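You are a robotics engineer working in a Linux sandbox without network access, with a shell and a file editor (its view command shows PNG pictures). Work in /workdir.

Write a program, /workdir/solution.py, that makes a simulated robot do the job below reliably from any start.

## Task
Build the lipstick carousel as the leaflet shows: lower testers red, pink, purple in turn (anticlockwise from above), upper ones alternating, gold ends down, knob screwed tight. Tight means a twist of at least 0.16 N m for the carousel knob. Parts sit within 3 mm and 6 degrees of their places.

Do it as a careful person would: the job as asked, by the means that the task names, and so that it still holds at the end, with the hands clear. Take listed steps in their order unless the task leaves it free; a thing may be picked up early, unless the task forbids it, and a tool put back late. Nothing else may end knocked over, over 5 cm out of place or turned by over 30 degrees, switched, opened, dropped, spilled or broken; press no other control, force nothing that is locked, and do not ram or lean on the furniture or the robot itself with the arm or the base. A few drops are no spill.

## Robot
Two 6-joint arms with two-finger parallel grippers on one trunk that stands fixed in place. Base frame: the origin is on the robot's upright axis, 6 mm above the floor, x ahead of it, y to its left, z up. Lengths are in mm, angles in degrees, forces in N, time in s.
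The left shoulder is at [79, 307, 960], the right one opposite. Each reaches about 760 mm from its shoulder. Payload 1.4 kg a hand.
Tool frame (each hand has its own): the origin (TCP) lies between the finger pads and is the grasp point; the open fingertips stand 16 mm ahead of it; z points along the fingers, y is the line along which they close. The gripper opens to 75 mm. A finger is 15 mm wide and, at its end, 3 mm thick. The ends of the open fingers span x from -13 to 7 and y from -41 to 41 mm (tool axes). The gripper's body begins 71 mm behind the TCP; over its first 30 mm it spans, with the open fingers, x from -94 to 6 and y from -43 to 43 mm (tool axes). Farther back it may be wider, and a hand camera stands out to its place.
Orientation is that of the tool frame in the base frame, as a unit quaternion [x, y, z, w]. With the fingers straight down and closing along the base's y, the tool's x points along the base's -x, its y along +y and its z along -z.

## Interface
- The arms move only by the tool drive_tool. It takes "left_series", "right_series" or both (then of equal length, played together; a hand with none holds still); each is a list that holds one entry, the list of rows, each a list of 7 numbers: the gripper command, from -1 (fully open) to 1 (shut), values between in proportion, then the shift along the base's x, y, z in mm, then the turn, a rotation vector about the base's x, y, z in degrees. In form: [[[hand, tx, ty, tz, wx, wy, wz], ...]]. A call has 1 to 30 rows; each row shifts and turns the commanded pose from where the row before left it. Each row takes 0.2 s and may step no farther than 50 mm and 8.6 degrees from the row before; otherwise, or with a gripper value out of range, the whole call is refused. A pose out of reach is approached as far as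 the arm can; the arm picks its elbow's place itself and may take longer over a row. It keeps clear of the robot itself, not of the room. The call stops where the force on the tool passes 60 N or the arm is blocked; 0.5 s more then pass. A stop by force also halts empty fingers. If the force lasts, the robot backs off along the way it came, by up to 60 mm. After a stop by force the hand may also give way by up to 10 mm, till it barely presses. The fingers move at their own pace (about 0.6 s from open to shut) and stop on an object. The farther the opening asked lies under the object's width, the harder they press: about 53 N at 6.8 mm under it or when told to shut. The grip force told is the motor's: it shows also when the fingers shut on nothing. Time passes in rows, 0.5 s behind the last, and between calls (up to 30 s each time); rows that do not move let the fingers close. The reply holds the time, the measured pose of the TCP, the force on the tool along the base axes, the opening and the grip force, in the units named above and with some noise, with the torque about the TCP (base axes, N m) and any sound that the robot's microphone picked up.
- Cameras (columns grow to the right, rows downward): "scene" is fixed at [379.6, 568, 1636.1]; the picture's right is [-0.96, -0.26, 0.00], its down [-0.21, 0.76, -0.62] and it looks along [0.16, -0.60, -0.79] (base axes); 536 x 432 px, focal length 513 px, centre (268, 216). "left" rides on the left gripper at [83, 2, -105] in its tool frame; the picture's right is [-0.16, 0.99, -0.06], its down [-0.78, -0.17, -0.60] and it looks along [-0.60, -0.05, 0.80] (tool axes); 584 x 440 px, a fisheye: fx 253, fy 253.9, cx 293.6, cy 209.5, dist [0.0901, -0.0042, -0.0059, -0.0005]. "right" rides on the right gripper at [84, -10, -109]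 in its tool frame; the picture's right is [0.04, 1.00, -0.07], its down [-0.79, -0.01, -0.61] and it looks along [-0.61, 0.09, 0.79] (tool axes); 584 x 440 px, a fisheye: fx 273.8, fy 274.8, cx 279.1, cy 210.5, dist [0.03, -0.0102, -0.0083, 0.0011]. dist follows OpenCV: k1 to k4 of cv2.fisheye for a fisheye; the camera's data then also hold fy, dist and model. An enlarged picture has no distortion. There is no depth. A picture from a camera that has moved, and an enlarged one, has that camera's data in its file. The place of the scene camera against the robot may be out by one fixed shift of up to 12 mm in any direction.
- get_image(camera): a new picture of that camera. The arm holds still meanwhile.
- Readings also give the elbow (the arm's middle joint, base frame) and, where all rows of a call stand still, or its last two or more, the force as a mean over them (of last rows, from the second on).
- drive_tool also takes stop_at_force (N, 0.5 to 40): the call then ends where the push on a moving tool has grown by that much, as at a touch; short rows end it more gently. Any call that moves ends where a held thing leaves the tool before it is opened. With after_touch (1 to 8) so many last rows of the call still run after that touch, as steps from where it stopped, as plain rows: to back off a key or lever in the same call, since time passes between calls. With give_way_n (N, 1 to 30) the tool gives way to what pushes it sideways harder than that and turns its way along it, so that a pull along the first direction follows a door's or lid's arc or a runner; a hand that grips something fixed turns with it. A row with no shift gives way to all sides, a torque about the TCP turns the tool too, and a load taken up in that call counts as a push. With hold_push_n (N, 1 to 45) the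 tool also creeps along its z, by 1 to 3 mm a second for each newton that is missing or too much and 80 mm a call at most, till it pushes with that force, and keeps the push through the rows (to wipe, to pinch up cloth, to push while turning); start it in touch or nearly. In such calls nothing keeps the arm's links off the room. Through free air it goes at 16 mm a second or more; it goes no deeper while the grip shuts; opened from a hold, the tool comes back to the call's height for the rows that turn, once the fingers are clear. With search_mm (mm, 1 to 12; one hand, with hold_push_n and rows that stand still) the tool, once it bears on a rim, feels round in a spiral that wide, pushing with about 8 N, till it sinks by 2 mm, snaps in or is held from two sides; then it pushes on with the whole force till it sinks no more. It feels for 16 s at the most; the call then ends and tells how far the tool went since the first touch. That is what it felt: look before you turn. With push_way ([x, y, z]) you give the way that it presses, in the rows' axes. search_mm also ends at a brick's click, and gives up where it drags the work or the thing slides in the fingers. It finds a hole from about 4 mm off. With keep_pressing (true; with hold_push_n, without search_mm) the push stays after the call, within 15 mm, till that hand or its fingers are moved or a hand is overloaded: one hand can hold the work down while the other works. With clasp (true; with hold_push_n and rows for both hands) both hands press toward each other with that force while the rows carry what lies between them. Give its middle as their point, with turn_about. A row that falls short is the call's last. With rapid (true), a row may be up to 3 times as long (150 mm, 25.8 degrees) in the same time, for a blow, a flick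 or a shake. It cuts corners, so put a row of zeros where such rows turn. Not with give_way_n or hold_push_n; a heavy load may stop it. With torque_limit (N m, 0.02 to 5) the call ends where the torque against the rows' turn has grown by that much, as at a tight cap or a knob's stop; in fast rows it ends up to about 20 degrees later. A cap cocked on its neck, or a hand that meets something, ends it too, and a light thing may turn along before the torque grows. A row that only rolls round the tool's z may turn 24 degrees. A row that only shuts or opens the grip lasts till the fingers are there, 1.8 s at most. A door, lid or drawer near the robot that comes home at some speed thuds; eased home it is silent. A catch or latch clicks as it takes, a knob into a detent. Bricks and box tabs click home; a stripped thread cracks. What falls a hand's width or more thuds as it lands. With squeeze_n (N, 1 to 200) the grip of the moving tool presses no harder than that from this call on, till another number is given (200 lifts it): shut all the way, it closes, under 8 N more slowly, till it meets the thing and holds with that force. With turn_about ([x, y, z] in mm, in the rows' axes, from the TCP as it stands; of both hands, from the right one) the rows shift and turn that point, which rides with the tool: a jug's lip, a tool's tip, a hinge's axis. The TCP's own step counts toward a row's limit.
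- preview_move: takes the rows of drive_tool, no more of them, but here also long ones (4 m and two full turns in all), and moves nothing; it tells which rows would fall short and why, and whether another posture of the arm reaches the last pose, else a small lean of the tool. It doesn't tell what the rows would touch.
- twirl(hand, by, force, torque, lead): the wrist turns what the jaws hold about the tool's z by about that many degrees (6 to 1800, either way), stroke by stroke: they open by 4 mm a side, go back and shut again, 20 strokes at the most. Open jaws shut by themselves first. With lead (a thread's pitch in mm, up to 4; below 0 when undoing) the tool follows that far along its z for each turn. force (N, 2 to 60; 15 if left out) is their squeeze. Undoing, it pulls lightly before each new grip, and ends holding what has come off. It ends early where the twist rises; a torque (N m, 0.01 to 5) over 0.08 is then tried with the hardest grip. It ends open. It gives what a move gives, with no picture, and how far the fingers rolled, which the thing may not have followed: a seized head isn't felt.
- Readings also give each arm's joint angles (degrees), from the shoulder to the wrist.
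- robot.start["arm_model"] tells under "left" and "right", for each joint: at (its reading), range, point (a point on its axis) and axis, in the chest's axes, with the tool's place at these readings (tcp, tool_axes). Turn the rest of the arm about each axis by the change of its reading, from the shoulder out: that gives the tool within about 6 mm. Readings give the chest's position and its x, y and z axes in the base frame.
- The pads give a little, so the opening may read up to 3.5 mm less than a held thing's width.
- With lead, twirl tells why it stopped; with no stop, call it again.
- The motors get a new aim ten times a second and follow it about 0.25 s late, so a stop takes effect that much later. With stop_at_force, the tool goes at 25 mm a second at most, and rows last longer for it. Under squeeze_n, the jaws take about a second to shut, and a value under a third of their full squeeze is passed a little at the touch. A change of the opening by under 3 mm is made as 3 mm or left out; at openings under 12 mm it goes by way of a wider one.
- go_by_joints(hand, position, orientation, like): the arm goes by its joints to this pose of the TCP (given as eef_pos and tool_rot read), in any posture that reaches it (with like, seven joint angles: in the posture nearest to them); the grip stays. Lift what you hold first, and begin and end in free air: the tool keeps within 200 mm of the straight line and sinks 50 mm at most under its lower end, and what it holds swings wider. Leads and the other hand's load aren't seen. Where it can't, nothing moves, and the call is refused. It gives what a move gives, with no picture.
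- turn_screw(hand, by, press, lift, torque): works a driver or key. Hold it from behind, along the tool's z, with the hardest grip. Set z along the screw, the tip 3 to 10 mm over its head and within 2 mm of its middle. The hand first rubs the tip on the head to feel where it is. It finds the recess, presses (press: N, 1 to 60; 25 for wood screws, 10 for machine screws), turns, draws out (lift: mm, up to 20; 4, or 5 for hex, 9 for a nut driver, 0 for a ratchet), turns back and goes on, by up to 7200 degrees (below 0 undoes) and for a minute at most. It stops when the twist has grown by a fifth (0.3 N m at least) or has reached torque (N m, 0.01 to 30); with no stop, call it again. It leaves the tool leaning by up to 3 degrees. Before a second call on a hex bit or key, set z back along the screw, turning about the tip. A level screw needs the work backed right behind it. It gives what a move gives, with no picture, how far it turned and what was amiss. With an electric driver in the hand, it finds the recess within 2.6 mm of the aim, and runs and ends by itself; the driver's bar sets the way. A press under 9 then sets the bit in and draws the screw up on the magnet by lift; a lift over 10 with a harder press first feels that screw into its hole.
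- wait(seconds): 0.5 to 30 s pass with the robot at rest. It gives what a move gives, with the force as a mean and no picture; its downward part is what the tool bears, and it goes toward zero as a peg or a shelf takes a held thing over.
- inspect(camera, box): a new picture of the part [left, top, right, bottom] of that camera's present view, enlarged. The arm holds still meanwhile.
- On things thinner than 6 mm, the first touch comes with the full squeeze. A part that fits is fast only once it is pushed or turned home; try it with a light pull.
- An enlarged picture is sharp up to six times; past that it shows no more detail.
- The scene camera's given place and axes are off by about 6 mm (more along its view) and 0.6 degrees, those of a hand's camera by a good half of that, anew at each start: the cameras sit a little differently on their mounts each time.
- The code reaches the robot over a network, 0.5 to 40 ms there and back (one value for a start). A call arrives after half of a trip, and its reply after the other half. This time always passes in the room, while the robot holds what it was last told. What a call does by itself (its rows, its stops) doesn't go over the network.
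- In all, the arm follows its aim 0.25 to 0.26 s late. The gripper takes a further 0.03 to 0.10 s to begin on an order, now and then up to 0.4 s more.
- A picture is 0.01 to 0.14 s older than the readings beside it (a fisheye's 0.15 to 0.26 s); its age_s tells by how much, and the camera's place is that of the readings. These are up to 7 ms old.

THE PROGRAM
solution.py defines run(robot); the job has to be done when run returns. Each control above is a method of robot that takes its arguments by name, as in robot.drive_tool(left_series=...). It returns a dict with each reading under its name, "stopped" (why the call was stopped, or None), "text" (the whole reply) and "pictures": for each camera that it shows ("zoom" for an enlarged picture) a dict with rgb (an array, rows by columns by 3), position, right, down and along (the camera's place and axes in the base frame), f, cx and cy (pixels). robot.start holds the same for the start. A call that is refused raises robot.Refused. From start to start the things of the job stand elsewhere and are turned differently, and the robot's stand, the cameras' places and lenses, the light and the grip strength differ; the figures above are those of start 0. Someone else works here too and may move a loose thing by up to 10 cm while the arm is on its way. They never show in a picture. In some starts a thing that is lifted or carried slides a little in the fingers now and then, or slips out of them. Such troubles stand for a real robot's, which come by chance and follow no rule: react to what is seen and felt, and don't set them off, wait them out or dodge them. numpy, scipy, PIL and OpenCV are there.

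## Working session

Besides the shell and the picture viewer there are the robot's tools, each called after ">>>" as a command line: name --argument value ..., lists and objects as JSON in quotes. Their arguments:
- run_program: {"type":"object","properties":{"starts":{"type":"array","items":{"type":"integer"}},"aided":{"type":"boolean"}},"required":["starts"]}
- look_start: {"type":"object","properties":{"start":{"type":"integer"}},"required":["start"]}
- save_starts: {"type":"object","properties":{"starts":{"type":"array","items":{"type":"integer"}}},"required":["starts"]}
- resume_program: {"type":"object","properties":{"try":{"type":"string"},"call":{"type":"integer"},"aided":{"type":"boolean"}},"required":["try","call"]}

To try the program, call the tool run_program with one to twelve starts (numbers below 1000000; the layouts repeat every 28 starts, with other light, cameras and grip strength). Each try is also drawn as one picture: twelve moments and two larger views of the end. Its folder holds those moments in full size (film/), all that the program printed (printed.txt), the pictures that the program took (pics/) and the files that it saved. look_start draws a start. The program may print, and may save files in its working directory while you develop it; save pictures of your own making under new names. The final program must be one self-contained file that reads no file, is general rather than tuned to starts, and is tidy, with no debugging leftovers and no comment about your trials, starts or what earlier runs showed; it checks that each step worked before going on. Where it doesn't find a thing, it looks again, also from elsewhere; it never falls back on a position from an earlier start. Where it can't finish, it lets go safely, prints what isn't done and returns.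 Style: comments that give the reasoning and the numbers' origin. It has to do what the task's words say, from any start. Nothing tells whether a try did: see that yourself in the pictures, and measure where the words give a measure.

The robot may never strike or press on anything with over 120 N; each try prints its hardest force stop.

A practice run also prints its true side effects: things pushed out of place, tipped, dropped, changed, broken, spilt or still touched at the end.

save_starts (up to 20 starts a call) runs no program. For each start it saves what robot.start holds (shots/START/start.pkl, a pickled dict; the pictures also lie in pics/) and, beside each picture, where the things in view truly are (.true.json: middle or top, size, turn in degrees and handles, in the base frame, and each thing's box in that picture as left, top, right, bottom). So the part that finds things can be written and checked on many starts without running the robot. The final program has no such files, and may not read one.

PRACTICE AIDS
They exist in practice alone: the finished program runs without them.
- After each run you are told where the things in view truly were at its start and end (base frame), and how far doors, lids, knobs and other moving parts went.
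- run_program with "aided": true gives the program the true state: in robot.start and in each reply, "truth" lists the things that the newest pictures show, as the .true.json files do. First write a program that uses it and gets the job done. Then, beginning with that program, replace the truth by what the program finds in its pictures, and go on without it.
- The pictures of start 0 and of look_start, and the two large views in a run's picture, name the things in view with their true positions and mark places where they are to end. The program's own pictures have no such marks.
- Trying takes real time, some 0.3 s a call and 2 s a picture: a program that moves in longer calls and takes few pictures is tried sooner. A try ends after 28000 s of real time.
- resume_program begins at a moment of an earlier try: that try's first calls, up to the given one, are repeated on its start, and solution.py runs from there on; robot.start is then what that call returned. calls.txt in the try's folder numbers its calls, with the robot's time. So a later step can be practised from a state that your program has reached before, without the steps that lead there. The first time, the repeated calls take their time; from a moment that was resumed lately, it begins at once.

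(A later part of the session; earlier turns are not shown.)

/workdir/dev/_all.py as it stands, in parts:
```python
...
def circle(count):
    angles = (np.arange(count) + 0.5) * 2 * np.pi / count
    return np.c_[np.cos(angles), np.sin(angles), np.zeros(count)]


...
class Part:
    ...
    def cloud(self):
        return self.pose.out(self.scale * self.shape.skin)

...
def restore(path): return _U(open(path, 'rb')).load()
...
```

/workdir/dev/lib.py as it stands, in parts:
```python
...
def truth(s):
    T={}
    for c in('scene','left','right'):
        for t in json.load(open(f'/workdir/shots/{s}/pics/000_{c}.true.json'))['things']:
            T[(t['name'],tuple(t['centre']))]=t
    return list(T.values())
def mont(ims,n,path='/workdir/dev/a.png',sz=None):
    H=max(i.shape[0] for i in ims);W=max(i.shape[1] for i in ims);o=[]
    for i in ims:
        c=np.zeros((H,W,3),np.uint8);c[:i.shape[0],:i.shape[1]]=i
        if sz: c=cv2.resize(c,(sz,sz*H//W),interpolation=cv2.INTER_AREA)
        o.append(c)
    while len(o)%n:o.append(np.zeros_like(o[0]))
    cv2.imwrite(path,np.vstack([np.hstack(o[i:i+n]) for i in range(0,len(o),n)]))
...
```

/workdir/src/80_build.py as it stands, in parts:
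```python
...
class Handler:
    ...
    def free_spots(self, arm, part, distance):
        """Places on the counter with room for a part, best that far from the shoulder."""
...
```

```bash
cd /workdir; cat src/20_shapes.py | sed -n 1,230p; cat dev/lib.py; cat dev/t59.py; cat dev/t51.py; cat dev/x_drop3.py
```

```text
# --------------------------------------------------------------------------
# Shapes of the parts and of the hand
# --------------------------------------------------------------------------
# Every part is turned about an upright axis.  A profile lists its corners from
# the underside outward and up: radius, height, whether the corner shows as a
# line inside the outline, and the paint of the face that follows.  The sizes
# were measured on enlarged pictures and hold for a foot of 136 mm; the kit's
# common scale is measured in the survey.

FOOT = [(0, 0, 0, None), (68, 0, 0, "maroon"), (68, 7, 0, None), (66.9, 8.6, 0, None), (65.8, 9.5, 0, "maroon"),
        (17, 18, 0, None), (4.9, 18, 0, None), (4.9, 204.2, 0, None), (3.55, 206, 0, None), (3.55, 216.5, 0, None),
        (2.8, 217.6, 0, None), (0, 217.6, 0, None)]
RING = [(5.4, 2, 0, None), (7.5, 0, 1, "steel"), (16.3, 0, 0, None), (16.95, 0.5, 0, "steel"), (16.95, 3.5, 1, "black"),
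        (16.95, 5.5, 1, "steel"), (16.95, 8.5, 0, None), (16.3, 9, 0, "steel"), (7.5, 9, 1, None), (5.4, 7, 1, None),
        (5.4, 2, 0, None)]
SPACER = [(5.4, 10, 0, None), (5.4, 2, 1, None), (7.5, 0, 0, "maroon"), (10.9, 0, 0, "maroon"), (10.9, 50, 0, "maroon"),
          (7.5, 50, 0, None), (5.4, 48, 1, None), (5.4, 40, 0, None)]
DRUM = [(5.4, 2, 0, None), (7.5, 0, 0, "maroon"), (21.95, 0, 0, "maroon"), (21.95, 46, 0, "maroon"),
        (5.4, 46, 1, None), (5.4, 36, 0, None)]
KNOB = [(4, 8, 0, None), (4, 1.5, 0, None), (5.5, 0, 0, "gold"), (9, 0, 0, "gold"), (9, 3.9, 0, None),
        (14.95, 3.9, 0, "gold"), (14.95, 13.8, 1, None), (14.95, 16.2, 0, None), (14.2, 17.4, 0, "gold"),
        (6.5, 21.6, 0, "gold"), (0, 22, 0, None)]
TESTER = [(0, 0, 0, "gold"), (8.85, 0, 0, None), (9.35, 0.55, 0, "gold"), (9.4, 25.5, 1, "cap"), (9.4, 66, 0, None),
          (9.2, 67.5, 0, None), (6, 69.8, 0, "cap"), (0, 70, 0, None)]
CUP = [(13.3, 4, 0, "cream"), (13.25, 19.4, 0, None), (12.9, 20, 0, None), (11.6, 20, 0, None), (10.1, 18.5, 1, None),
       (10.1, 4, 0, None)]
# One of the rack's cups, with its share of the rack's floor.
SOCKET = [(34, 0, 0, None), (34, 4, 0, None), (13.2, 4, 0, None), (13.2, 19, 0, None), (10, 19, 0, None)]
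SEAT, CUP_DEPTH = FOOT[5][1], CUP[2][1] - CUP[0][1]


def plate_profile(radius):
    return [(5.4, 2, 0, None), (7.5, 0, 1, "cream"), (radius, 0, 1, "gold"), (radius, 3.3, 1, "cream"),
            (14, 4, 0, "cream"), (14, 36, 1, "cream"), (5.4, 36, 1, None), (5.4, 26, 0, None)]


class Shape:
    """Turned pieces, each (x, y, profile), and the cylinders (x, y, radius, low, high) that they fill."""

    def __init__(self, pieces, solids, cups=()):
        self.pieces = [(np.array([x, y, 0.0]), np.array([c[:3] for c in profile], float), [c[3] for c in profile])
                       for x, y, profile in pieces]
        self.solids = np.array(solids, float)
        self.cups = np.array(cups, float)
        self.radius, self.height = self.pieces[0][1][:, :2].max(axis=0)
        self.skin, self.skin_normals, self.skin_paints = self._skin()

    def _skin(self):
        """Points all over the faces, about 5 mm apart (9 on the wide discs)."""
        points, normals, paints = [], [], []
        for centre, corners, faces in self.pieces:
            for (r0, z0, _), (r1, z1, _), paint in zip(corners, corners[1:], faces):
                length = np.hypot(r1 - r0, z1 - z0)
                step = 9.0 if abs(r1 - r0) > 30 else 5.0
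                rows = int(np.ceil(length / step))
                for share in (np.arange(rows) + 0.5) / rows:
                    r, z = r0 + share * (r1 - r0), z0 + share * (z1 - z0)
                    out = circle(max(5, int(2 * np.pi * r / step)))
                    points.append(centre + r * out + z * UP)
                    normals.append((out * (z1 - z0) - UP * (r1 - r0)) / length)
                    paints += [paint or ""] * len(out)
        return np.vstack(points), np.vstack(normals), np.array(paints)

    def outline(self, eye, pixel):
        """Points on the lines seen from eye, about 5 pixels (of that size) apart, their tangents and normals."""
        found = []
        for centre, corners, _ in self.pieces:
            e = eye - centre
            run = np.diff(corners[:, :2], axis=0)
            lengths = norm(run)
            normals = np.c_[run[:, 1], -run[:, 0]] / lengths[:, None]
            for k, (r, z, marked) in enumerate(corners[:-1]):
                nr, nz = normals[k]
                # The two lines along which a flank turns away from the eye.
                if abs(nr) > 0.35 and lengths[k] > 2.5:
                    cosine = (r - nz * (e[2] - z) / nr) / max(np.hypot(e[0], e[1]), 1e-6)
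                    count = int(np.clip(lengths[k] / (5 * pixel), 1, 40))
                    along = corners[k, :2] + np.outer((np.arange(count) + 0.5) / count, run[k])
                    for sign in (-1, 1) if nr > 0 and abs(cosine) < 1 else ():
                        out = level(bearing(e) + sign * np.degrees(np.arccos(cosine)))
                        found.append(np.c_[centre + np.outer(along[:, 0], out) + np.outer(along[:, 1], UP),
                                           np.tile(np.r_[nr * UP - nz * out, nr * out + nz * UP], (count, 1))])
                if k == 0:
                    continue
                # A corner shows where one of its faces is turned away, or as a marked line
                # where both faces are seen at least 2 pixels wide.
                out = circle(int(np.clip(2 * np.pi * r / (5 * pixel), 12, 120 if r > 30 else 60)))
                points = r * out + z * UP
                sight = unit(e - points)
                facing = np.c_[np.sum(sight * out, axis=1), sight[:, 2]] @ normals[k - 1:k + 1].T
                convex = run[k - 1, 0] * run[k, 1] - run[k - 1, 1] * run[k, 0] > 0
                shows = (facing[:, 0] * facing[:, 1] < 0) & convex
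                if marked:
                    shows |= (facing * lengths[k - 1:k + 1]).min(axis=1) > min(2 * pixel, 0.8)
                mean = unit(normals[k - 1] + normals[k])
                found.append(np.c_[centre + points, np.cross(UP, out), mean[0] * out + mean[1] * UP][shows])
        return np.hsplit(np.vstack(found), 3)


def circle(count):
    angles = (np.arange(count) + 0.5) * 2 * np.pi / count
    return np.c_[np.cos(angles), np.sin(angles), np.zeros(count)]


def ball(middle, radius):
    return middle + radius * np.vstack([circle(8), UP, -UP])


def plain_shape(profile):
    radius, height = np.max([c[:2] for c in profile], axis=0)
    return Shape([(0, 0, profile)], [(0, 0, radius, 0, height)])


def plate_shape(radius, count, pitch_radius):
    cups = [pitch_radius * level(360.0 * i / count) + CUP[0][1] * UP for i in range(count)]
    return Shape([(0, 0, plate_profile(radius))] + [(x, y, CUP) for x, y, _ in cups],
                 [(0, 0, radius, 0, 4), (0, 0, 14, 4, 36)] + [(x, y, 13.2, 4, 20) for x, y, _ in cups], cups)


SHAPES = {"foot": Shape([(0, 0, FOOT)],
                        [(0, 0, 68, 0, 9), (0, 0, 30, 9, 16), (0, 0, 5, 9, 204), (0, 0, 3.6, 204, 217)]),
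          "ring": plain_shape(RING), "spacer": plain_shape(SPACER), "drum": plain_shape(DRUM),
          "knob": Shape([(0, 0, KNOB)], [(0, 0, 14.9, 3.9, 16.5), (0, 0, 9, 0, 20)]),
          "tester": Shape([(0, 0, TESTER)], [(0, 0, 9.4, 0, 68), (0, 0, 6, 68, 70)]),
          "socket": Shape([(0, 0, SOCKET)], [(0, 0, 34, 0, 4), (0, 0, 13.2, 4, 19)]),
          "carousel": plain_shape([(0, 0, 0, None), (70, 0, 0, None), (70, 30, 0, None), (55, 198, 0, None),
                                   (0, 228, 0, None)]),
          "large plate": plate_shape(69, 6, 52.2), "small plate": plate_shape(59, 4, 42.3)}


class Part:
    """A thing of the kit.  Its pose is that of the middle of its underside."""

    def __init__(self, kind, pose, scale, colour=None):
        self.kind, self.pose, self.scale, self.colour = kind, pose, scale, colour
        self.shape = SHAPES[kind]
        self.sunk = -1.0        # up to this height a cup of the rack hides it
        self.riders = {}        # the testers on a plate, by the numbers of their cups

    def __str__(self):
        return f"{self.colour} {self.kind}" if self.colour else self.kind

    def at(self, pose):
        twin = copy.copy(self)
        twin.pose = pose
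        return twin

    def reversed(self):
        """A twin in the same place, end for end."""
        return self.at(self.pose.turned(180 * self.pose.R[:, 0], self.middle))

    @property
    def axis(self):
        return self.pose.R[:, 2]

    @property
    def radius(self):
        return self.scale * self.shape.radius

    @property
    def height(self):
        return self.scale * self.shape.height

    @property
    def middle(self):
        return self.pose.p + self.axis * self.height / 2

    @property
    def top(self):
        return self.pose.p + self.axis * self.height

    @property
    def badge(self):
        """A point amid the part's own paint: on a disc, in a tester's cap, else in the middle."""
        return self.pose.p + self.axis * (6 if self.shape.radius > 50 else self.height * (0.8 if self.colour else 0.5))

    @property
    def reach(self):
        """The radius of a ball about the middle that holds it all."""
        return np.hypot(self.radius, self.height / 2)

    @property
    def lean(self):
        return norm(turn_onto(UP, self.axis)) if self.axis[2] > -0.9999 else 180.0

    @property
    def fallen(self):
        return self.axis[2] < 0.978     # by over 12 degrees

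    def cloud(self):
        return self.pose.out(self.scale * self.shape.skin)

    def distance(self, points):
        """Of each point from the part's cylinders; below zero inside."""
        local, solids = self.pose.into(points)[:, None], self.scale * self.shape.solids
        aside = norm(local[..., :2] - solids[:, :2]) - solids[:, 2]
        return np.maximum(aside, np.maximum(solids[:, 3] - local[..., 2], local[..., 2] - solids[:, 4])).min(axis=1)

    def hides(self, points, eye, grow):
        """Which points the part's cylinders, grown by that much, hide from eye."""
        a = self.pose.into(points)
        d = self.pose.into(eye) - a
        d[np.abs(d[:, 2]) < 1e-6, 2] = 1e-6
        hidden = np.zeros(len(a), bool)
        dd = d[:, 0] ** 2 + d[:, 1] ** 2 + 1e-9
        for x, y, r, low, high in self.scale * self.shape.solids:
            ox, oy = a[:, 0] - x, a[:, 1] - y
            nearest = -(ox * d[:, 0] + oy * d[:, 1]) / dd
            half = np.sqrt(np.maximum(nearest ** 2 - (ox ** 2 + oy ** 2 - (r + grow) ** 2) / dd, 0))
            t0, t1 = (low - grow - a[:, 2]) / d[:, 2], (high + grow - a[:, 2]) / d[:, 2]
            enter = np.maximum(nearest - half, np.minimum(t0, t1))
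            leave = np.minimum(nearest + half, np.maximum(t0, t1))
            # A ray that starts inside a cylinder, as from a rounded corner, has to cross 5 mm of it.
            hidden |= (enter < 1) & (leave > np.where(enter > 0, enter, 5.0 / norm(d)))
        return hidden


class Block:
    """A convex piece of the hand."""

    def __init__(self, corners):
        hull = ConvexHull(corners)
        self.corners = hull.points[hull.vertices]
        planes = np.unique(np.round(hull.equations, 4), axis=0)
        self.normals, self.offsets = planes[:, :3], planes[:, 3]

    def distance(self, points):
        return (points @ self.normals.T + self.offsets).max(axis=1)

    def hides(self, points, eye, grow):
import os
os.environ['OPENBLAS_NUM_THREADS']='1'
import glob,os,sys
_src=''.join(open(f).read() for f in sorted(glob.glob('/workdir/src/[0-9]*.py'))+['/workdir/dev/hooks.py'])
if open('/workdir/dev/_all.py').read()!=_src:
    _t='/workdir/dev/_all%d'%os.getpid();open(_t,'w').write(_src);os.replace(_t,'/workdir/dev/_all.py')
from _all import *
import _all as S
import pickle,json,time
np.set_printoptions(precision=2,suppress=True,linewidth=160)
def truth(s):
    T={}
    for c in('scene','left','right'):
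        for t in json.load(open(f'/workdir/shots/{s}/pics/000_{c}.true.json'))['things']:
            T[(t['name'],tuple(t['centre']))]=t
    return list(T.values())
def mont(ims,n,path='/workdir/dev/a.png',sz=None):
    H=max(i.shape[0] for i in ims);W=max(i.shape[1] for i in ims);o=[]
    for i in ims:
        c=np.zeros((H,W,3),np.uint8);c[:i.shape[0],:i.shape[1]]=i
        if sz: c=cv2.resize(c,(sz,sz*H//W),interpolation=cv2.INTER_AREA)
        o.append(c)
    while len(o)%n:o.append(np.zeros_like(o[0]))
    cv2.imwrite(path,np.vstack([np.hstack(o[i:i+n]) for i in range(0,len(o),n)]))
def rd_of(l,play=0):
    a=l['cam'];r=l['r'];return Reading(Pose(r[a+'_eef_pos'],Rotation.from_quat(r[a+'_tool_rot']).as_matrix()),np.array(r[a+'_joint angles'])[JOINTS],play,r[a+'_opening'])
def cam_of(p): return Pose(p['position'],turn(turn_of(np.c_[p['right'],p['down'],p['along']])))
def load(run,most=99):
    L=[]
    for n in sorted(glob.glob(glob.glob(f'/workdir/runs/{run}')[0]+'/rec*.pkl'))[:most]:
        f=open(n,'rb')
        while True:
            try:L.append(pickle.load(f))
            except Exception:break
    return L[0],L[1:]
def survey_views(run,n=None):
    "rebuild the views of a recorded run"
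    st,L=load(run,1 if n==18 else 99)
    class R: start=st
    rb=R();B=Bench(rb);V=[]
    for name,k,r in L:
        if name=='inspect':
            if k['camera']=='scene': continue
            rb.inspect=lambda **k:r;a=getattr(B,k['camera']);V.append(a.look(a.camera.out([[0,0,1]])))
            if len(V)==n:break
        elif name!='get_image':
            for a in B.arms:a.read(r)
    return st,B,V
KN={'carousel foot':'foot','thrust ring':'ring','large carousel plate':'large plate','small carousel plate':'small plate','spacer tube':'spacer','sign drum':'drum','carousel knob':'knob'}
def tname(t): return KN.get(t['name'],t['name'].replace('lipstick ',''))
def compare(B,T,quiet=False):
    P=[];Q=[];miss=[]
    for t in T:
        c=[p for p in B.parts if str(p)==tname(t) and norm(p.middle-t['centre'])<32]
        if c:P.append(c[0].middle);Q.append(t['centre'])
        else: miss.append((tname(t),t['centre']))
    P=np.array(P);Q=np.array(Q);p=P-P.mean(0);q=Q-Q.mean(0);R=Rotation.align_vectors(p,q)[0];q=R.apply(q);k=(p*q).sum()/(q*q).sum()
    return f"shift {P.mean(0)-Q.mean(0)} turn {R.as_rotvec(degrees=True)} stretch {k:.4f} res {(p-k*q).std(0)} MISS {miss}"
def measures(run):
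    "recorded measure() calls, rebuilt with the present classes"
    T,out=pickle.load(open('/tmp/m_%s.pkl'%run,'rb'))
    for e in out:
        parts=[]
        for d in e['parts']:
            p=Part(d['kind'],Pose(*d['pose']),d['scale'],d['colour']);p.sunk=d['sunk'];parts.append(p)
        views=[]
        for d in e['views']:
            v=View(d['pic'],Pose(*d['pose']),d['gains'],[HandAt(HandShape(Pose(*m)),Pose(*p),o) for m,p,o in d['hands']]);v.spread=d['spread'];views.append(v)
        B={}
        for i,(p,steps) in e['beliefs'].items():
            b=Belief(Pose(*p),1,1);b.steps=steps;B[parts[i]]=b
        yield e,views,B,parts
from lib import *
for f in ('040_start118/ck_674.pkl','040_start127/ck_1225.pkl'):
    b=restore('/workdir/runs/'+f);arm=b.holder();p=arm.held;H=b.bench.ground.points;b.bench.ground=Delaunay(np.vstack([H,H.min(0)+[10,0]]))
    arm.move=lambda *a,**k:1/0;t=time.time()
    try:b.set_down(arm)
    except Exception as e:print(repr(e),time.time()-t)
# coverage of the grips on parts that have fallen and rolled; usage: t51.py kind n
import time
from lib import *
import multiprocessing as mp, collections
def states(kind):
    for d in sorted(glob.glob('/workdir/runs/03[56]*')):
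        c=sorted(glob.glob(d+'/ck_*.pkl'),key=lambda s:int(s.split('_')[-1][:-4]));got=[]
        for f in c:
            b=restore(f);col=[p for p in b.stack if not p.colour];top=col[-1]
            nxt='tester' if len(top.riders)<len(top.shape.cups) else (COLUMN+('x',))[len(col)]
            if nxt==kind and not b.holder(): got.append(f)
        if got: yield got
def scene(f,kind,seed):
    b=restore(f);rng=np.random.default_rng(seed);b.side=0;H=b.bench.ground.points;b.bench.ground=Delaunay(np.vstack([H,H+[10,-160],H.min(0)+[10,-160]]))
    L=b.loose(kind) if kind!='tester' else [p for p in b.bench.parts if p.colour and p not in b.stack]
    part=L[rng.integers(len(L))];pts=np.vstack([p.cloud() for p in b.bench.parts if p is not part]+[b.bench.clutter])
    for _ in range(1000):
        m=part.pose.p+rng.uniform(0,0.7)*(b.foot.pose.p-part.pose.p)+rng.normal(0,45,3);m[2]=b.bench.table+part.radius
        h=rng.uniform(0,360);R=turn([0,0,h])@turn([0,90,0]);t=part.at(Pose(m-R[:,2]*part.height/2,R))
        if t.distance(pts).min()>0 and m[0]>390: break
    for s in range(int(rng.uniform(0,120))):
        u=t.at(t.pose.shifted(level(h+90)))
        if u.distance(pts).min()<0 or u.middle[0]<390: break
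        t=u
    part.pose,part.sunk=t.pose,-1.0
    return b,part,t.distance(pts).min()
def one(a):
    b,part,g=scene(*a);t=time.time()
    r='head' if b.plan(part,None)[1] else 'waist' if b.plan_stopgap(part)[1] else 'none'
    if r=='none':
        b.watch=lambda a:1/0
        try: b.drag(part)
        except ZeroDivisionError: r='drag'
        except Trouble: pass
    elif r=='waist':
        _,arm,grip=b.plan_stopgap(part)
        for x,pose in((arm,grip),(arm.other,b.watch_post(arm.other))):
            x.reading=Reading(x.posture_for(pose)[0],0,width_of(part,grip));x.refresh()
        arm.take(part);arm.reading.joints=arm.posture_for(grip.shifted(30*UP))[0];arm.refresh();arm.move=lambda *a,**k:1/0
        try: b.set_down(arm)
        except ZeroDivisionError: r='ends' if endwise(part,grip) else r
        except Trouble as e: r=str(e);print(a[0][14:],a[2],arm.side,endwise(part,grip),'h%.0f t%.0f'%(heading_of(grip.R),tilt_of(grip.R)),round(bearing(part.axis)),part.middle,len(b.free_spots(arm,part,400)),[s[1][:2] for s in b.free_spots(arm,part,400)[:25:8]],flush=True)
    return r,a,part.middle,bearing(part.axis),part.middle-b.foot.pose.p,g,time.time()-t
if __name__=='__main__':
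    import _all;_all._LOG[0]=False
    for kind in sys.argv[2:]:
        S=list(states(kind));rng=np.random.default_rng(0)
        jobs=[(str(rng.choice(S[i%len(S)])),kind,i) for i in range(int(sys.argv[1]))]
        with mp.Pool() as p: R=p.map(one,jobs)
        print(kind,collections.Counter(r[0] for r in R),'time',np.max([r[-1] for r in R]))
        for r in R:
            if r[0]=='none': print('  ',r[1][0][14:],r[1][2],r[2].round(),round(r[3]),r[4][:2].round(),round(r[5],1))

DROPS={2:1,4:1,7:1,10:1,11:1,14:1}
_enter=Fitter.enter
def _dropping(self,arm,*a):
    part=arm.held
    if DROPS.get(len(self.stack),0)>0:
        DROPS[len(self.stack)]-=1;rng=np.random.default_rng(int(abs(part.pose.p[0])*1000));drive=arm.drive
        def cut(commands,**k):
            del arm.drive
            n=int(rng.integers(1,max(2,min(9,len(commands)-3))));rows=[]
            for i,c in enumerate(commands[:n+2]):
                rows.append([arm.grip if i<n else float(1-2*(arm.opening+6)/75),*map(float,c.minus(arm.command))]);arm.command=c
            r=arm.robot.drive_tool(**{arm.side+'_series':[rows]},rapid=bool(max(norm(np.array(rows)[:,1:4]))>49 or max(norm(np.array(rows)[:,4:]))>8.5));arm.read(r)
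            arm.set_fingers(0);note('DROP',part,n,part.pose.p)
            raise Stopped('the held thing left the tool')
        arm.drive=cut
    return _enter(self,arm,*a)
Fitter.enter=_dropping
Screwer.tighten=lambda *a:print('DONE but for tightening')
```

```bash
cd /workdir; ls runs | tail -20; for d in runs/042_*; do echo $d; ls $d | grep ck_ | tr '\n' ' '; echo; cat $d/printed.txt | tail -12; done
```

```text
040_start119
040_start120
040_start123
040_start127
041_start113
041_start114
041_start116
041_start118
041_start121
041_start122
041_start127
041_start135
042_start124
042_start125
042_start126
042_start128
042_start129
042_start130
042_start131
042_start132
runs/042_start124
ck_1023.pkl ck_1031.pkl ck_1108.pkl ck_143.pkl ck_154.pkl ck_232.pkl ck_266.pkl ck_277.pkl ck_352.pkl ck_396.pkl ck_431.pkl ck_44.pkl ck_451.pkl ck_533.pkl ck_568.pkl ck_597.pkl ck_606.pkl ck_68.pkl ck_696.pkl ck_709.pkl ck_780.pkl ck_810.pkl ck_857.pkl ck_879.pkl ck_957.pkl ck_989.pkl 
Trouble: the fingers could not be brought round the ring.
Trouble: the held thing left the tool.
Trouble: the held thing left the tool.
Trouble: the held thing left the tool.
Trouble: the held thing left the tool.
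Trouble: the held thing left the tool.
Trouble: the held thing left the tool.
Trouble: the right arm stopped: stopped in row 8 (right hand): the held thing left the tool; the commanded pose is now the measured one.
DONE but for tightening
real 1876 cpu 236 MB 376
runs/042_start125
ck_1054.pkl ck_1101.pkl ck_1137.pkl ck_1159.pkl ck_120.pkl ck_131.pkl ck_209.pkl ck_232.pkl ck_243.pkl ck_332.pkl ck_348.pkl ck_360.pkl ck_435.pkl ck_479.pkl ck_499.pkl ck_619.pkl ck_660.pkl ck_694.pkl ck_707.pkl ck_782.pkl ck_791.pkl ck_870.pkl ck_895.pkl ck_92.pkl ck_937.pkl ck_957.pkl 
Trouble: the held thing left the tool.
Trouble: the held thing left the tool.
Trouble: the right arm stopped: stopped in row 7 (right hand): the held thing left the tool; the commanded pose is now the measured one.
Trouble: the pink tester is not seen where it should be.
Trouble: the held thing left the tool.
Trouble: the held thing left the tool.
Trouble: the held thing left the tool.
Trouble: the held thing left the tool.
DONE but for tightening
real 1976 cpu 231 MB 382
runs/042_start126
ck_1010.pkl ck_1062.pkl ck_1115.pkl ck_112.pkl ck_1170.pkl ck_123.pkl ck_182.pkl ck_306.pkl ck_336.pkl ck_345.pkl ck_421.pkl ck_456.pkl ck_488.pkl ck_525.pkl ck_597.pkl ck_703.pkl ck_782.pkl ck_808.pkl ck_838.pkl ck_849.pkl ck_86.pkl ck_906.pkl ck_958.pkl 
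Trouble: the fingers could not be brought round the purple tester.
Trouble: the fingers could not be brought round the purple tester.
Trouble: the held thing left the tool.
Trouble: the ring is not seen where it should be.
Trouble: the ring is not seen where it should be.
Trouble: the ring is not seen where it should be.
Trouble: the ring is not seen where it should be.
Trouble: the ring is not seen where it should be.
Trouble: the ring is not seen where it should be.
Trouble: the ring is not seen where it should be.
Not finished, for the ring is not seen where it should be. Still to do: small plate, drum, orange tester, brown tester, orange tester, brown tester, knob, ring, tightening the knob.
real 1840 cpu 246 MB 397
runs/042_start128
ck_1005.pkl ck_1128.pkl ck_1359.pkl ck_175.pkl ck_252.pkl ck_280.pkl ck_291.pkl ck_367.pkl ck_402.pkl ck_435.pkl ck_44.pkl ck_444.pkl ck_614.pkl ck_73.pkl ck_796.pkl ck_80.pkl ck_866.pkl 
Trouble: the held thing left the tool.
Trouble: the held thing left the tool.
Trouble: the held thing left the tool.
Trouble: no good grip on the purple tester was found.
Trouble: no good grip on the purple tester was found.
Trouble: the fingers could not be brought round the purple tester.
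Trouble: the fingers could not be brought round the purple tester.
Trouble: the fingers could not be brought round the purple tester.
Trouble: no good grip on the purple tester was found.
Trouble: no good grip on the purple tester was found.
Not finished, for no good grip on the purple tester was found. Still to do: small plate, drum, pink tester, purple tester, orange tester, brown tester, orange tester, brown tester, spacer, knob, ring, tightening the knob.
real 2164 cpu 326 MB 389
runs/042_start129
ck_1039.pkl ck_125.pkl ck_136.pkl ck_208.pkl ck_236.pkl ck_247.pkl ck_325.pkl ck_370.pkl ck_407.pkl ck_425.pkl ck_500.pkl ck_603.pkl ck_647.pkl ck_671.pkl ck_680.pkl ck_779.pkl ck_831.pkl ck_86.pkl ck_883.pkl ck_935.pkl ck_987.pkl 
Trouble: the held thing left the tool.
Trouble: the right arm stopped: stopped in row 7 (right hand): the held thing left the tool; the commanded pose is now the measured one.
Trouble: the held thing left the tool.
Trouble: the ring is not seen where it should be.
Trouble: the ring is not seen where it should be.
Trouble: the ring is not seen where it should be.
Trouble: the ring is not seen where it should be.
Trouble: the ring is not seen where it should be.
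Trouble: the ring is not seen where it should be.
Trouble: the ring is not seen where it should be.
Not finished, for the ring is not seen where it should be. Still to do: small plate, drum, orange tester, brown tester, orange tester, brown tester, knob, ring, tightening the knob.
real 1683 cpu 228 MB 396
runs/042_start130
ck_1002.pkl ck_161.pkl ck_189.pkl ck_200.pkl ck_290.pkl ck_320.pkl ck_344.pkl ck_372.pkl ck_44.pkl ck_477.pkl ck_509.pkl ck_538.pkl ck_551.pkl ck_627.pkl ck_636.pkl ck_74.pkl ck_751.pkl ck_782.pkl ck_814.pkl ck_832.pkl ck_87.pkl ck_908.pkl ck_943.pkl ck_968.pkl 
Trouble: the held thing left the tool.
Trouble: the held thing left the tool.
Trouble: the held thing left the tool.
Trouble: the held thing left the tool.
Trouble: the held thing left the tool.
Trouble: the held thing left the tool.
DONE but for tightening
real 1709 cpu 193 MB 373
runs/042_start131
ck_1036.pkl ck_1077.pkl ck_1112.pkl ck_1135.pkl ck_155.pkl ck_183.pkl ck_194.pkl ck_272.pkl ck_307.pkl ck_340.pkl ck_358.pkl ck_434.pkl ck_44.pkl ck_464.pkl ck_491.pkl ck_502.pkl ck_621.pkl ck_643.pkl ck_652.pkl ck_75.pkl ck_768.pkl ck_796.pkl ck_834.pkl ck_84.pkl ck_852.pkl ck_940.pkl 
Trouble: the held thing left the tool.
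Trouble: the held thing left the tool.
Trouble: the held thing left the tool.
Trouble: the held thing left the tool.
Trouble: the ring sticks on the post.
Trouble: the held thing left the tool.
Trouble: the held thing left the tool.
Trouble: the fingers could not be brought round the brown tester.
DONE but for tightening
real 1972 cpu 220 MB 383
runs/042_start132
ck_162.pkl ck_196.pkl ck_207.pkl ck_291.pkl ck_308.pkl ck_384.pkl ck_408.pkl ck_428.pkl ck_44.pkl ck_522.pkl ck_557.pkl ck_587.pkl ck_600.pkl ck_650.pkl ck_693.pkl ck_736.pkl ck_75.pkl ck_779.pkl ck_822.pkl ck_84.pkl ck_865.pkl 
Trouble: the right arm stopped: stopped in row 6 (right hand): the held thing left the tool; the commanded pose is now the measured one.
Trouble: the held thing left the tool.
Trouble: the held thing left the tool.
Trouble: the ring is out of reach.
Trouble: the ring is out of reach.
Trouble: the ring is out of reach.
Trouble: the ring is out of reach.
Trouble: the ring is out of reach.
Trouble: the ring is out of reach.
Trouble: the ring is out of reach.
Not finished, for the ring is out of reach. Still to do: small plate, drum, orange tester, brown tester, orange tester, brown tester, knob, ring, tightening the knob.
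real 1394 cpu 204 MB 381
```

```bash
cd /workdir; cp -r src src_old8; cat dev/hooks.py; grep -n "set down\|waist\|TROUBLE\|again\|^.*plan purple" runs/042_start128/log.txt | sed -n 1,70p | cut -c1-220
```

```text
# ---------------- development hooks (not in the final program) ----------------
def tilt_of(axes): return np.degrees(np.arctan2(-axes[2, 0], -axes[2, 2]))
_LOG = [None]
def _fmt(a):
    if isinstance(a, (float, np.floating)): return '%.2f' % a
    if isinstance(a, Pose): return '<%s h%.1f t%.1f>' % (np.round(a.p, 1), heading_of(a.R), tilt_of(a.R))
    if isinstance(a, (tuple, list)): return '(' + ' '.join(map(_fmt, a)) + ')'
    if isinstance(a, np.ndarray): return '[' + ' '.join('%.2f' % v for v in a.ravel()) + ']'
    return str(a)
def note(*a):
    r = globals().get('REC')
    if _LOG[0] is not False: print(('%d:' % r.n) if r else '', *map(_fmt, a), file=_LOG[0], flush=True)
def draw(view,sightings,text='',k=1,gamma=0.75):
    im=cv2.resize((255*(view.rgb[:,:,::-1]/255)**gamma).astype(np.uint8),None,fx=k,fy=k,interpolation=cv2.INTER_CUBIC)
    for s in sightings:
        if not len(s.points) or s.view is not view: continue
        px=view.project(s.places());ok=(s.strength>0)&(np.abs(s.misses())<1.8*s.tolerance)
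        for p,o in zip(px,ok): cv2.circle(im,tuple(int(v) for v in np.clip(((p+.5)*k-.5)*16,-1e6,1e6)),18,(0,255,0) if o else (255,80,0),-1,cv2.LINE_AA,4)
    im=np.ascontiguousarray(im[::-1,::-1])
    cv2.putText(im,text,(3,20),0,0.7,(0,0,0),4);cv2.putText(im,text,(3,20),0,0.7,(0,255,255),2)
    return im
def show(tag, views, sightings):
    r = globals().get('REC')
    if r:
        for i, v in enumerate(views):
            cv2.imwrite('d_%04d_%d_%s.jpg' % (r.n, i, tag.replace(' ', '_')), draw(v, sightings, '%d %s' % (r.n, tag)))
_KN={'carousel foot':'foot','thrust ring':'ring','large carousel plate':'large plate','small carousel plate':'small plate','spacer tube':'spacer','sign drum':'drum','carousel knob':'knob'}
def check(*parts):
    r = globals().get('REC')
    for p in parts:
        c = [t for t in (getattr(r, 'truth', None) or []) if _KN.get(t['name'], t['name'].replace('lipstick ', '')) == str(p)]
        if c:
            t = min(c, key=lambda t: norm(p.middle - t['centre']))
            note('     TRUTH', p, t['centre'], 'tilt', t['tilt'], 'yaw', t['yaw'], 'est-true', p.middle - t['centre'], 'lean', p.lean)
import pickle as _pkl
class _P(_pkl.Pickler):
    def persistent_id(s, o):
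        if isinstance(o, type) and globals().get(o.__name__) is o and o.__module__ == __name__: return 'c:' + o.__name__
        if o is globals().get('REC', 0.5): return 'robot'
        if isinstance(o, Shape): return 's:' + [k for k, v in SHAPES.items() if v is o][0]
class _U(_pkl.Unpickler):
    def persistent_load(s, k): return globals().get('REC') if k == 'robot' else SHAPES[k[2:]] if k[0] == 's' else globals()[k[2:]]
def checkpoint(b):
    r = globals().get('REC')
    if r:
        with open('ck_%d.pkl' % r.n, 'wb') as f: _P(f).dump(b)
        note('CHECKPOINT', r.last['clock'])
def restore(path): return _U(open(path, 'rb')).load()
def knob_truth():
    d = {t['name']: t for t in getattr(globals().get('REC'), 'truth', None) or []}
    f, n = d.get('carousel foot'), d.get('carousel knob')
    return (f['centre'], f['yaw'], f['tilt'], 'rel', (n['yaw'] - f['yaw']) % 360) if f and n else ''
173:80: TROUBLE the drum is not seen where it should be
292:157: set down drum <[472.6  35.  782.7] h39.0 t63.5> 3
323:175: TROUBLE the held thing left the tool
369:223: again large plate ([622.23 216.82 751.62] [-0.00 -0.00 1.00] None)
503:280: plan purple tester [497.60 -163.57 738.34] 6.00 right <[ 492.9 -166.2  807.3] h17.3 t45.0>
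504:280: plan purple tester [552.71 -336.33 736.68] 5.28 right <[ 546.4 -338.4  805.6] h19.8 t45.0>
523:291: TROUBLE the held thing left the tool
567:339: again purple tester ([502.18 -163.94 768.94] [-0.01 -0.02 1.00] None)
574:343: plan purple tester [502.43 -163.25 733.15] 5.52 right <[ 499.  -169.1  802.1] h57.2 t45.0>
575:343: plan purple tester [551.37 -336.87 736.77] 6.00 right <[ 545.5 -338.7  805.7] h19.7 t45.0>
770:435: plan purple tester [551.37 -336.87 736.77] 5.28 right <[ 545.5 -338.7  805.7] h19.7 t45.0>
784:444: TROUBLE the held thing left the tool
845:492: again purple tester ([593.75 -337.36 740.01] [0.69 -0.72 -0.06] None)
852:496: plan purple tester [568.88 -311.69 742.13] -20.00 None None
853:496: plan purple tester [568.88 -311.69 742.13] -20.00 None None
854:496: waist purple tester [593.75 -337.36 740.01] [0.69 -0.72 -0.06] 1.87 right <[ 605.9 -353.4  750.3] h-45.9 t20.0> False
867:505: set down purple tester <[ 650.1 -207.2  761.9] h52.9 t33.2> 3
874:510: plan purple tester [617.47 -248.05 740.77] -20.00 None None
875:510: plan purple tester [617.47 -248.05 740.77] -20.00 None None
876:510: waist purple tester [640.30 -220.47 740.96] [0.64 0.77 0.01] 5.55 right <[ 636.  -225.7  751.5] h50.4 t35.0> False
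894:521: set down purple tester <[ 655.  -255.1  751.6] h-41.2 t35.8> 3
901:526: plan purple tester [635.01 -234.54 741.07] -20.00 None None
902:526: plan purple tester [635.01 -234.54 741.07] -20.00 None None
903:526: waist purple tester [661.85 -258.24 740.78] [0.75 -0.66 -0.01] 5.55 right <[ 656.8 -253.8  751.3] h-41.4 t35.0> False
931:541: set down purple tester <[ 654.9 -255.2  749.8] h-41.2 t35.9> 3
938:546: plan purple tester [630.45 -237.78 741.27] -20.00 None None
939:546: plan purple tester [630.45 -237.78 741.27] -20.00 None None
940:546: waist purple tester [657.37 -261.38 740.94] [0.75 -0.66 -0.01] 5.55 right <[ 652.3 -256.9  751.5] h-41.2 t35.0> False
968:561: set down purple tester <[ 654.6 -255.   753.7] h-41.2 t35.2> 3
975:566: plan purple tester [631.83 -235.30 741.05] -20.00 None None
976:566: plan purple tester [631.83 -235.30 741.05] -20.00 None None
977:566: waist purple tester [658.77 -258.88 740.62] [0.75 -0.66 -0.01] 5.55 right <[ 653.7 -254.4  751.1] h-41.2 t35.0> False
995:577: set down purple tester <[ 654.2 -254.6  749.1] h-41.2 t36.0> 3
1002:582: plan purple tester [634.90 -234.92 741.86] -20.00 None None
1003:582: plan purple tester [634.90 -234.92 741.86] -20.00 None None
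1004:582: waist purple tester [661.81 -258.54 741.46] [0.75 -0.66 -0.01] 5.55 right <[ 656.7 -254.1  752. ] h-41.3 t35.0> False
1022:593: set down purple tester <[ 649.2 -368.1  751.2] h39.3 t48.6> 3
1029:598: plan purple tester [628.64 -385.92 739.85] -20.00 None None
1030:598: plan purple tester [628.64 -385.92 739.85] -20.00 None None
1031:598: waist purple tester [656.53 -363.47 740.06] [0.78 0.63 0.01] 5.55 right <[ 651.3 -367.7  750.6] h38.8 t35.0> False
1049:609: set down purple tester <[ 654.8 -264.1  750.3] h48.8 t35.7> 3
1056:614: TROUBLE no good grip on the purple tester was found
1100:664: waist purple tester [663.88 -258.79 739.40] [0.65 0.76 -0.01] 2.68 right <[ 644. -282.  750.] h49.5 t35.0> False
1113:673: set down purple tester <[ 637.3 -240.5  752. ] h-41.2 t34.9> 3
1120:678: plan purple tester [627.19 -236.42 740.73] -20.00 None None
1121:678: plan purple tester [627.19 -236.42 740.73] -20.00 None None
1122:678: waist purple tester [654.41 -259.68 740.21] [0.76 -0.65 -0.01] 5.55 right <[ 649.3 -255.3  750.7] h-40.5 t35.0> False
1140:689: set down purple tester <[ 654.5 -254.8  749.2] h-41.2 t35.6> 3
1147:694: plan purple tester [631.25 -235.21 741.37] -20.00 None None
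1148:694: plan purple tester [631.25 -235.21 741.37] -20.00 None None
1149:694: waist purple tester [658.24 -258.73 740.95] [0.75 -0.66 -0.01] 5.55 right <[ 653.1 -254.3  751.5] h-41.1 t35.0> False
1177:709: set down purple tester <[ 653.9 -254.3  749.2] h-41.2 t35.6> 3
1184:714: plan purple tester [630.45 -235.44 741.31] -20.00 None None
1185:714: plan purple tester [630.45 -235.44 741.31] -20.00 None None
1186:714: waist purple tester [657.40 -259.01 740.88] [0.75 -0.66 -0.01] 5.55 right <[ 652.3 -254.6  751.4] h-41.2 t35.0> False
1224:733: set down purple tester <[ 654.5 -254.8  753.3] h-41.2 t35.1> 3
1231:738: plan purple tester [630.10 -235.27 741.22] -20.00 None None
1232:738: plan purple tester [630.10 -235.27 741.22] -20.00 None None
1233:738: waist purple tester [656.94 -258.97 740.88] [0.75 -0.66 -0.01] 5.55 right <[ 651.9 -254.5  751.4] h-41.4 t35.0> False
1261:753: set down purple tester <[ 658.2 -258.2  752.5] h-41.2 t37.2> 3
1268:758: plan purple tester [632.74 -234.91 741.55] -20.00 None None
1269:758: plan purple tester [632.74 -234.91 741.55] -20.00 None None
1270:758: waist purple tester [660.17 -257.91 741.10] [0.77 -0.64 -0.01] 5.55 right <[ 655.  -253.6  751.6] h-40.0 t35.0> False
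1298:773: set down purple tester <[ 656.  -256.2  752. ] h-41.2 t37.0> 3
1305:778: plan purple tester [632.79 -236.41 741.93] -20.00 None None
1306:778: plan purple tester [632.79 -236.41 741.93] -20.00 None None
1307:778: waist purple tester [659.82 -259.88 741.52] [0.76 -0.66 -0.01] 5.55 right <[ 654.7 -255.4  752. ] h-41.0 t35.0> False
1330:791: set down purple tester <[ 655.  -265.   758.3] h48.8 t35.5> 3
1337:796: TROUBLE no good grip on the purple tester was found
1381:846: plan purple tester [636.37 -282.67 738.60] -20.00 None None
```

```bash
cd /workdir/dev; cat > t60.py <<'E'
from lib import *
def draw(b,extra=(),path='/workdir/dev/a.png'):
    im=np.full((1100,2000,3),255,np.uint8)
    f=lambda p:(int(1000-p[1]*1.7),int(1500-p[0]*1.7))
    for s in b.bench.ground.convex_hull: cv2.line(im,f(b.bench.ground.points[s[0]]),f(b.bench.ground.points[s[1]]),(0,160,0),1)
    for p in b.bench.clutter: cv2.circle(im,f(p),3,(0,128,255),-1)
    for part in b.bench.parts:
        for p in part.cloud(): cv2.circle(im,f(p),1,(150,150,150) if part.kind=='socket' else (0,0,0),-1)
        if part.kind!='socket' and part not in b.stack: cv2.putText(im,str(part),f(part.middle),0,0.5,(255,0,0))
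    for col,pts in extra:
        for p in pts: cv2.circle(im,f(p),5,col,1)
    for x in range(300,801,100): cv2.putText(im,str(x),f([x,560]),0,0.6,(0,0,0))
    for y in range(-500,501,100): cv2.putText(im,str(y),f([260,y]),0,0.6,(0,0,0))
    cv2.imwrite(path,cv2.resize(im,None,fx=0.6,fy=0.6,interpolation=cv2.INTER_AREA))
if __name__=='__main__':
    b=restore('/workdir/runs/'+sys.argv[1]);arm=b.bench.right;part=b.part
    print(part,part.middle,part.axis)
    S4=b.free_spots(arm,part,400);print([(round(c,1),s[:2]) for c,s in S4])
    draw(b,[((0,0,255),[s for c,s in S4])])
E
python t60.py 042_start128/ck_796.pkl
```

```text
purple tester [ 657.73 -258.85  740.92] [ 0.66  0.75 -0.01]
[(np.float64(0.8), array([ 660., -260.])), (np.float64(0.9), array([ 660., -320.])), (np.float64(1.0), array([ 660., -280.])), (np.float64(1.0), array([ 660., -300.])), (np.float64(1.1), array([ 660., -340.])), (np.float64(1.7), array([ 660., -240.])), (np.float64(2.0), array([ 640., -220.])), (np.float64(2.0), array([ 640., -260.])), (np.float64(2.1), array([ 640., -240.])), (np.float64(2.1), array([ 640., -320.])), (np.float64(2.2), array([ 640., -280.])), (np.float64(2.2), array([ 640., -300.])), (np.float64(2.6), array([620., 140.])), (np.float64(2.6), array([640., 140.])), (np.float64(2.6), array([660., 120.])), (np.float64(2.8), array([640., 120.])), (np.float64(2.8), array([640., 160.])), (np.float64(2.9), array([660., 140.])), (np.float64(2.9), array([620., 160.])), (np.float64(2.9), array([620., 120.])), (np.float64(3.0), array([620., 180.])), (np.float64(3.0), array([620., 200.])), (np.float64(3.1), array([640., 180.])), (np.float64(3.1), array([ 660., -220.])), (np.float64(3.1), array([660., 160.]))]
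```

View /workdir/dev/a.png

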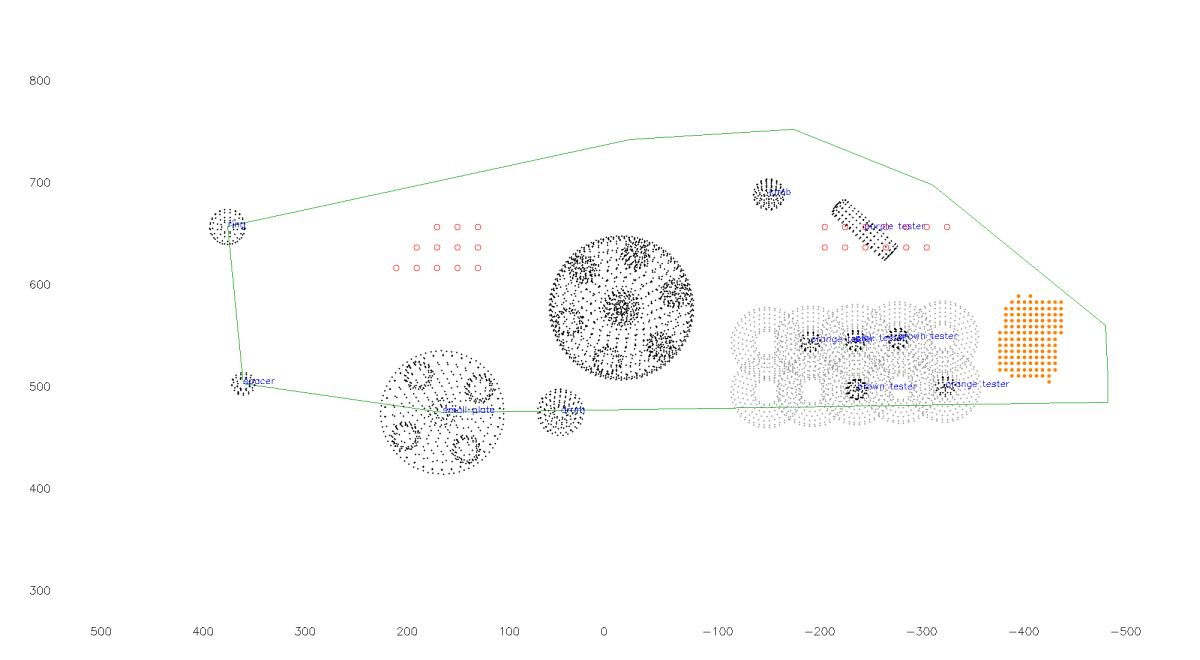

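```bash
cd /workdir; ls runs/042_start128 | grep -v "^d_\|ck_" | head -20; ls runs/042_start128/pics | head -30; ls runs/042_start128/film; cat dev/m.py
```

```text
calls.txt
film
film.png
log.txt
pics
printed.txt
rec.pkl
rec_0066.pkl
rec_0151.pkl
rec_0236.pkl
rec_0315.pkl
rec_0391.pkl
rec_0471.pkl
rec_0555.pkl
rec_0639.pkl
rec_0723.pkl
rec_0808.pkl
rec_0881.pkl
rec_0963.pkl
rec_1040.pkl
000_left.json
000_left.png
000_right.json
000_right.png
000_scene.json
000_scene.png
003_right.json
003_right.png
006_zoom.json
006_zoom.png
008_zoom.json
008_zoom.png
010_zoom.json
010_zoom.png
013_zoom.json
013_zoom.png
015_zoom.json
015_zoom.png
018_zoom.json
018_zoom.png
020_zoom.json
020_zoom.png
022_zoom.json
022_zoom.png
025_zoom.json
025_zoom.png
027_right.json
027_right.png
028_left.json
028_left.png
00_0s.png
01_52s.png
02_122s.png
03_199s.png
04_323s.png
05_502s.png
06_685s.png
07_952s.png
08_1174s.png
09_1449s.png
10_1695s.png
11_2084s.png
# m.py cols size file...   montage
import sys,glob,cv2,numpy as np
n,sz=int(sys.argv[1]),int(sys.argv[2]);o=[]
for g in sys.argv[3:]:
    for f in sorted(glob.glob('/workdir/runs/'+g)):
        i=cv2.imread(f);k=sz/max(i.shape[:2]);i=cv2.resize(i,None,fx=k,fy=k,interpolation=cv2.INTER_AREA);o.append(i)
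H=max(i.shape[0] for i in o);W=max(i.shape[1] for i in o)
o=[cv2.copyMakeBorder(i,0,H-i.shape[0],0,W-i.shape[1],0) for i in o]
while len(o)%n:o.append(0*o[0])
cv2.imwrite('/workdir/dev/a.png',np.vstack([np.hstack(o[i:i+n]) for i in range(0,len(o),n)]))
```

```bash
cd /workdir/dev; python - <<'E'
from lib import *
ims=[cv2.imread(f'/workdir/shots/{s}/pics/000_scene.png') for s in (16,0,3,7,11,20)]
mont(ims,3)
for s in range(28):
    T=truth(s);x=[(round(t['centre'][0]-t['size'][0]/2),round(t['centre'][1]),t['name']) for t in T]
    print(s,sorted(x)[:3])
E
```

```text
0 [(390, -330, 'orange lipstick tester'), (400, -289, 'red lipstick tester'), (408, 149, 'large carousel plate')]
1 [(354, 221, 'small carousel plate'), (420, -161, 'purple lipstick tester'), (448, -195, 'pink lipstick tester')]
2 [(404, 250, 'large carousel plate'), (432, -257, 'orange lipstick tester'), (437, -218, 'red lipstick tester')]
3 [(425, 195, 'small carousel plate'), (440, -362, 'orange lipstick tester'), (446, -319, 'red lipstick tester')]
4 [(368, 227, 'small carousel plate'), (428, -6, 'carousel foot'), (434, -149, 'purple lipstick tester')]
5 [(402, -221, 'purple lipstick tester'), (406, 151, 'small carousel plate'), (420, -262, 'pink lipstick tester')]
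6 [(379, 243, 'large carousel plate'), (456, -139, 'purple lipstick tester'), (471, -176, 'pink lipstick tester')]
7 [(408, -208, 'purple lipstick tester'), (414, 178, 'small carousel plate'), (420, -246, 'pink lipstick tester')]
8 [(412, -388, 'orange lipstick tester'), (422, 117, 'small carousel plate'), (424, -348, 'red lipstick tester')]
9 [(455, -161, 'purple lipstick tester'), (457, -205, 'pink lipstick tester'), (459, -248, 'brown lipstick tester')]
10 [(377, 184, 'large carousel plate'), (416, -326, 'orange lipstick tester'), (428, -285, 'red lipstick tester')]
11 [(404, 203, 'large carousel plate'), (414, 301, 'spacer tube'), (424, -323, 'orange lipstick tester')]
12 [(424, 118, 'large carousel plate'), (439, -345, 'orange lipstick tester'), (443, -53, 'carousel foot')]
13 [(432, 159, 'small carousel plate'), (435, -53, 'carousel foot'), (446, -361, 'orange lipstick tester')]
14 [(396, 234, 'small carousel plate'), (433, -166, 'purple lipstick tester'), (439, -205, 'pink lipstick tester')]
15 [(392, 202, 'large carousel plate'), (412, -258, 'orange lipstick tester'), (424, -217, 'red lipstick tester')]
16 [(417, 154, 'small carousel plate'), (490, -165, 'purple lipstick tester'), (491, -208, 'pink lipstick tester')]
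17 [(408, 172, 'large carousel plate'), (409, -333, 'orange lipstick tester'), (418, -290, 'red lipstick tester')]
18 [(370, 240, 'large carousel plate'), (424, -17, 'carousel foot'), (456, -157, 'purple lipstick tester')]
19 [(414, 198, 'small carousel plate'), (447, -182, 'purple lipstick tester'), (460, -219, 'pink lipstick tester')]
20 [(421, 234, 'large carousel plate'), (428, 381, 'spacer tube'), (456, -150, 'purple lipstick tester')]
21 [(378, 175, 'small carousel plate'), (410, -351, 'orange lipstick tester'), (424, -310, 'red lipstick tester')]
22 [(402, 158, 'small carousel plate'), (433, -220, 'purple lipstick tester'), (446, -257, 'pink lipstick tester')]
23 [(386, 211, 'large carousel plate'), (449, -139, 'purple lipstick tester'), (450, -6, 'carousel foot')]
24 [(396, 236, 'large carousel plate'), (438, -309, 'orange lipstick tester'), (446, 75, 'carousel foot')]
25 [(402, -389, 'orange lipstick tester'), (410, -349, 'red lipstick tester'), (417, 158, 'large carousel plate')]
26 [(416, 207, 'small carousel plate'), (448, 377, 'spacer tube'), (470, -281, 'orange lipstick tester')]
27 [(395, 196, 'small carousel plate'), (440, -265, 'orange lipstick tester'), (447, -227, 'red lipstick tester')]
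```

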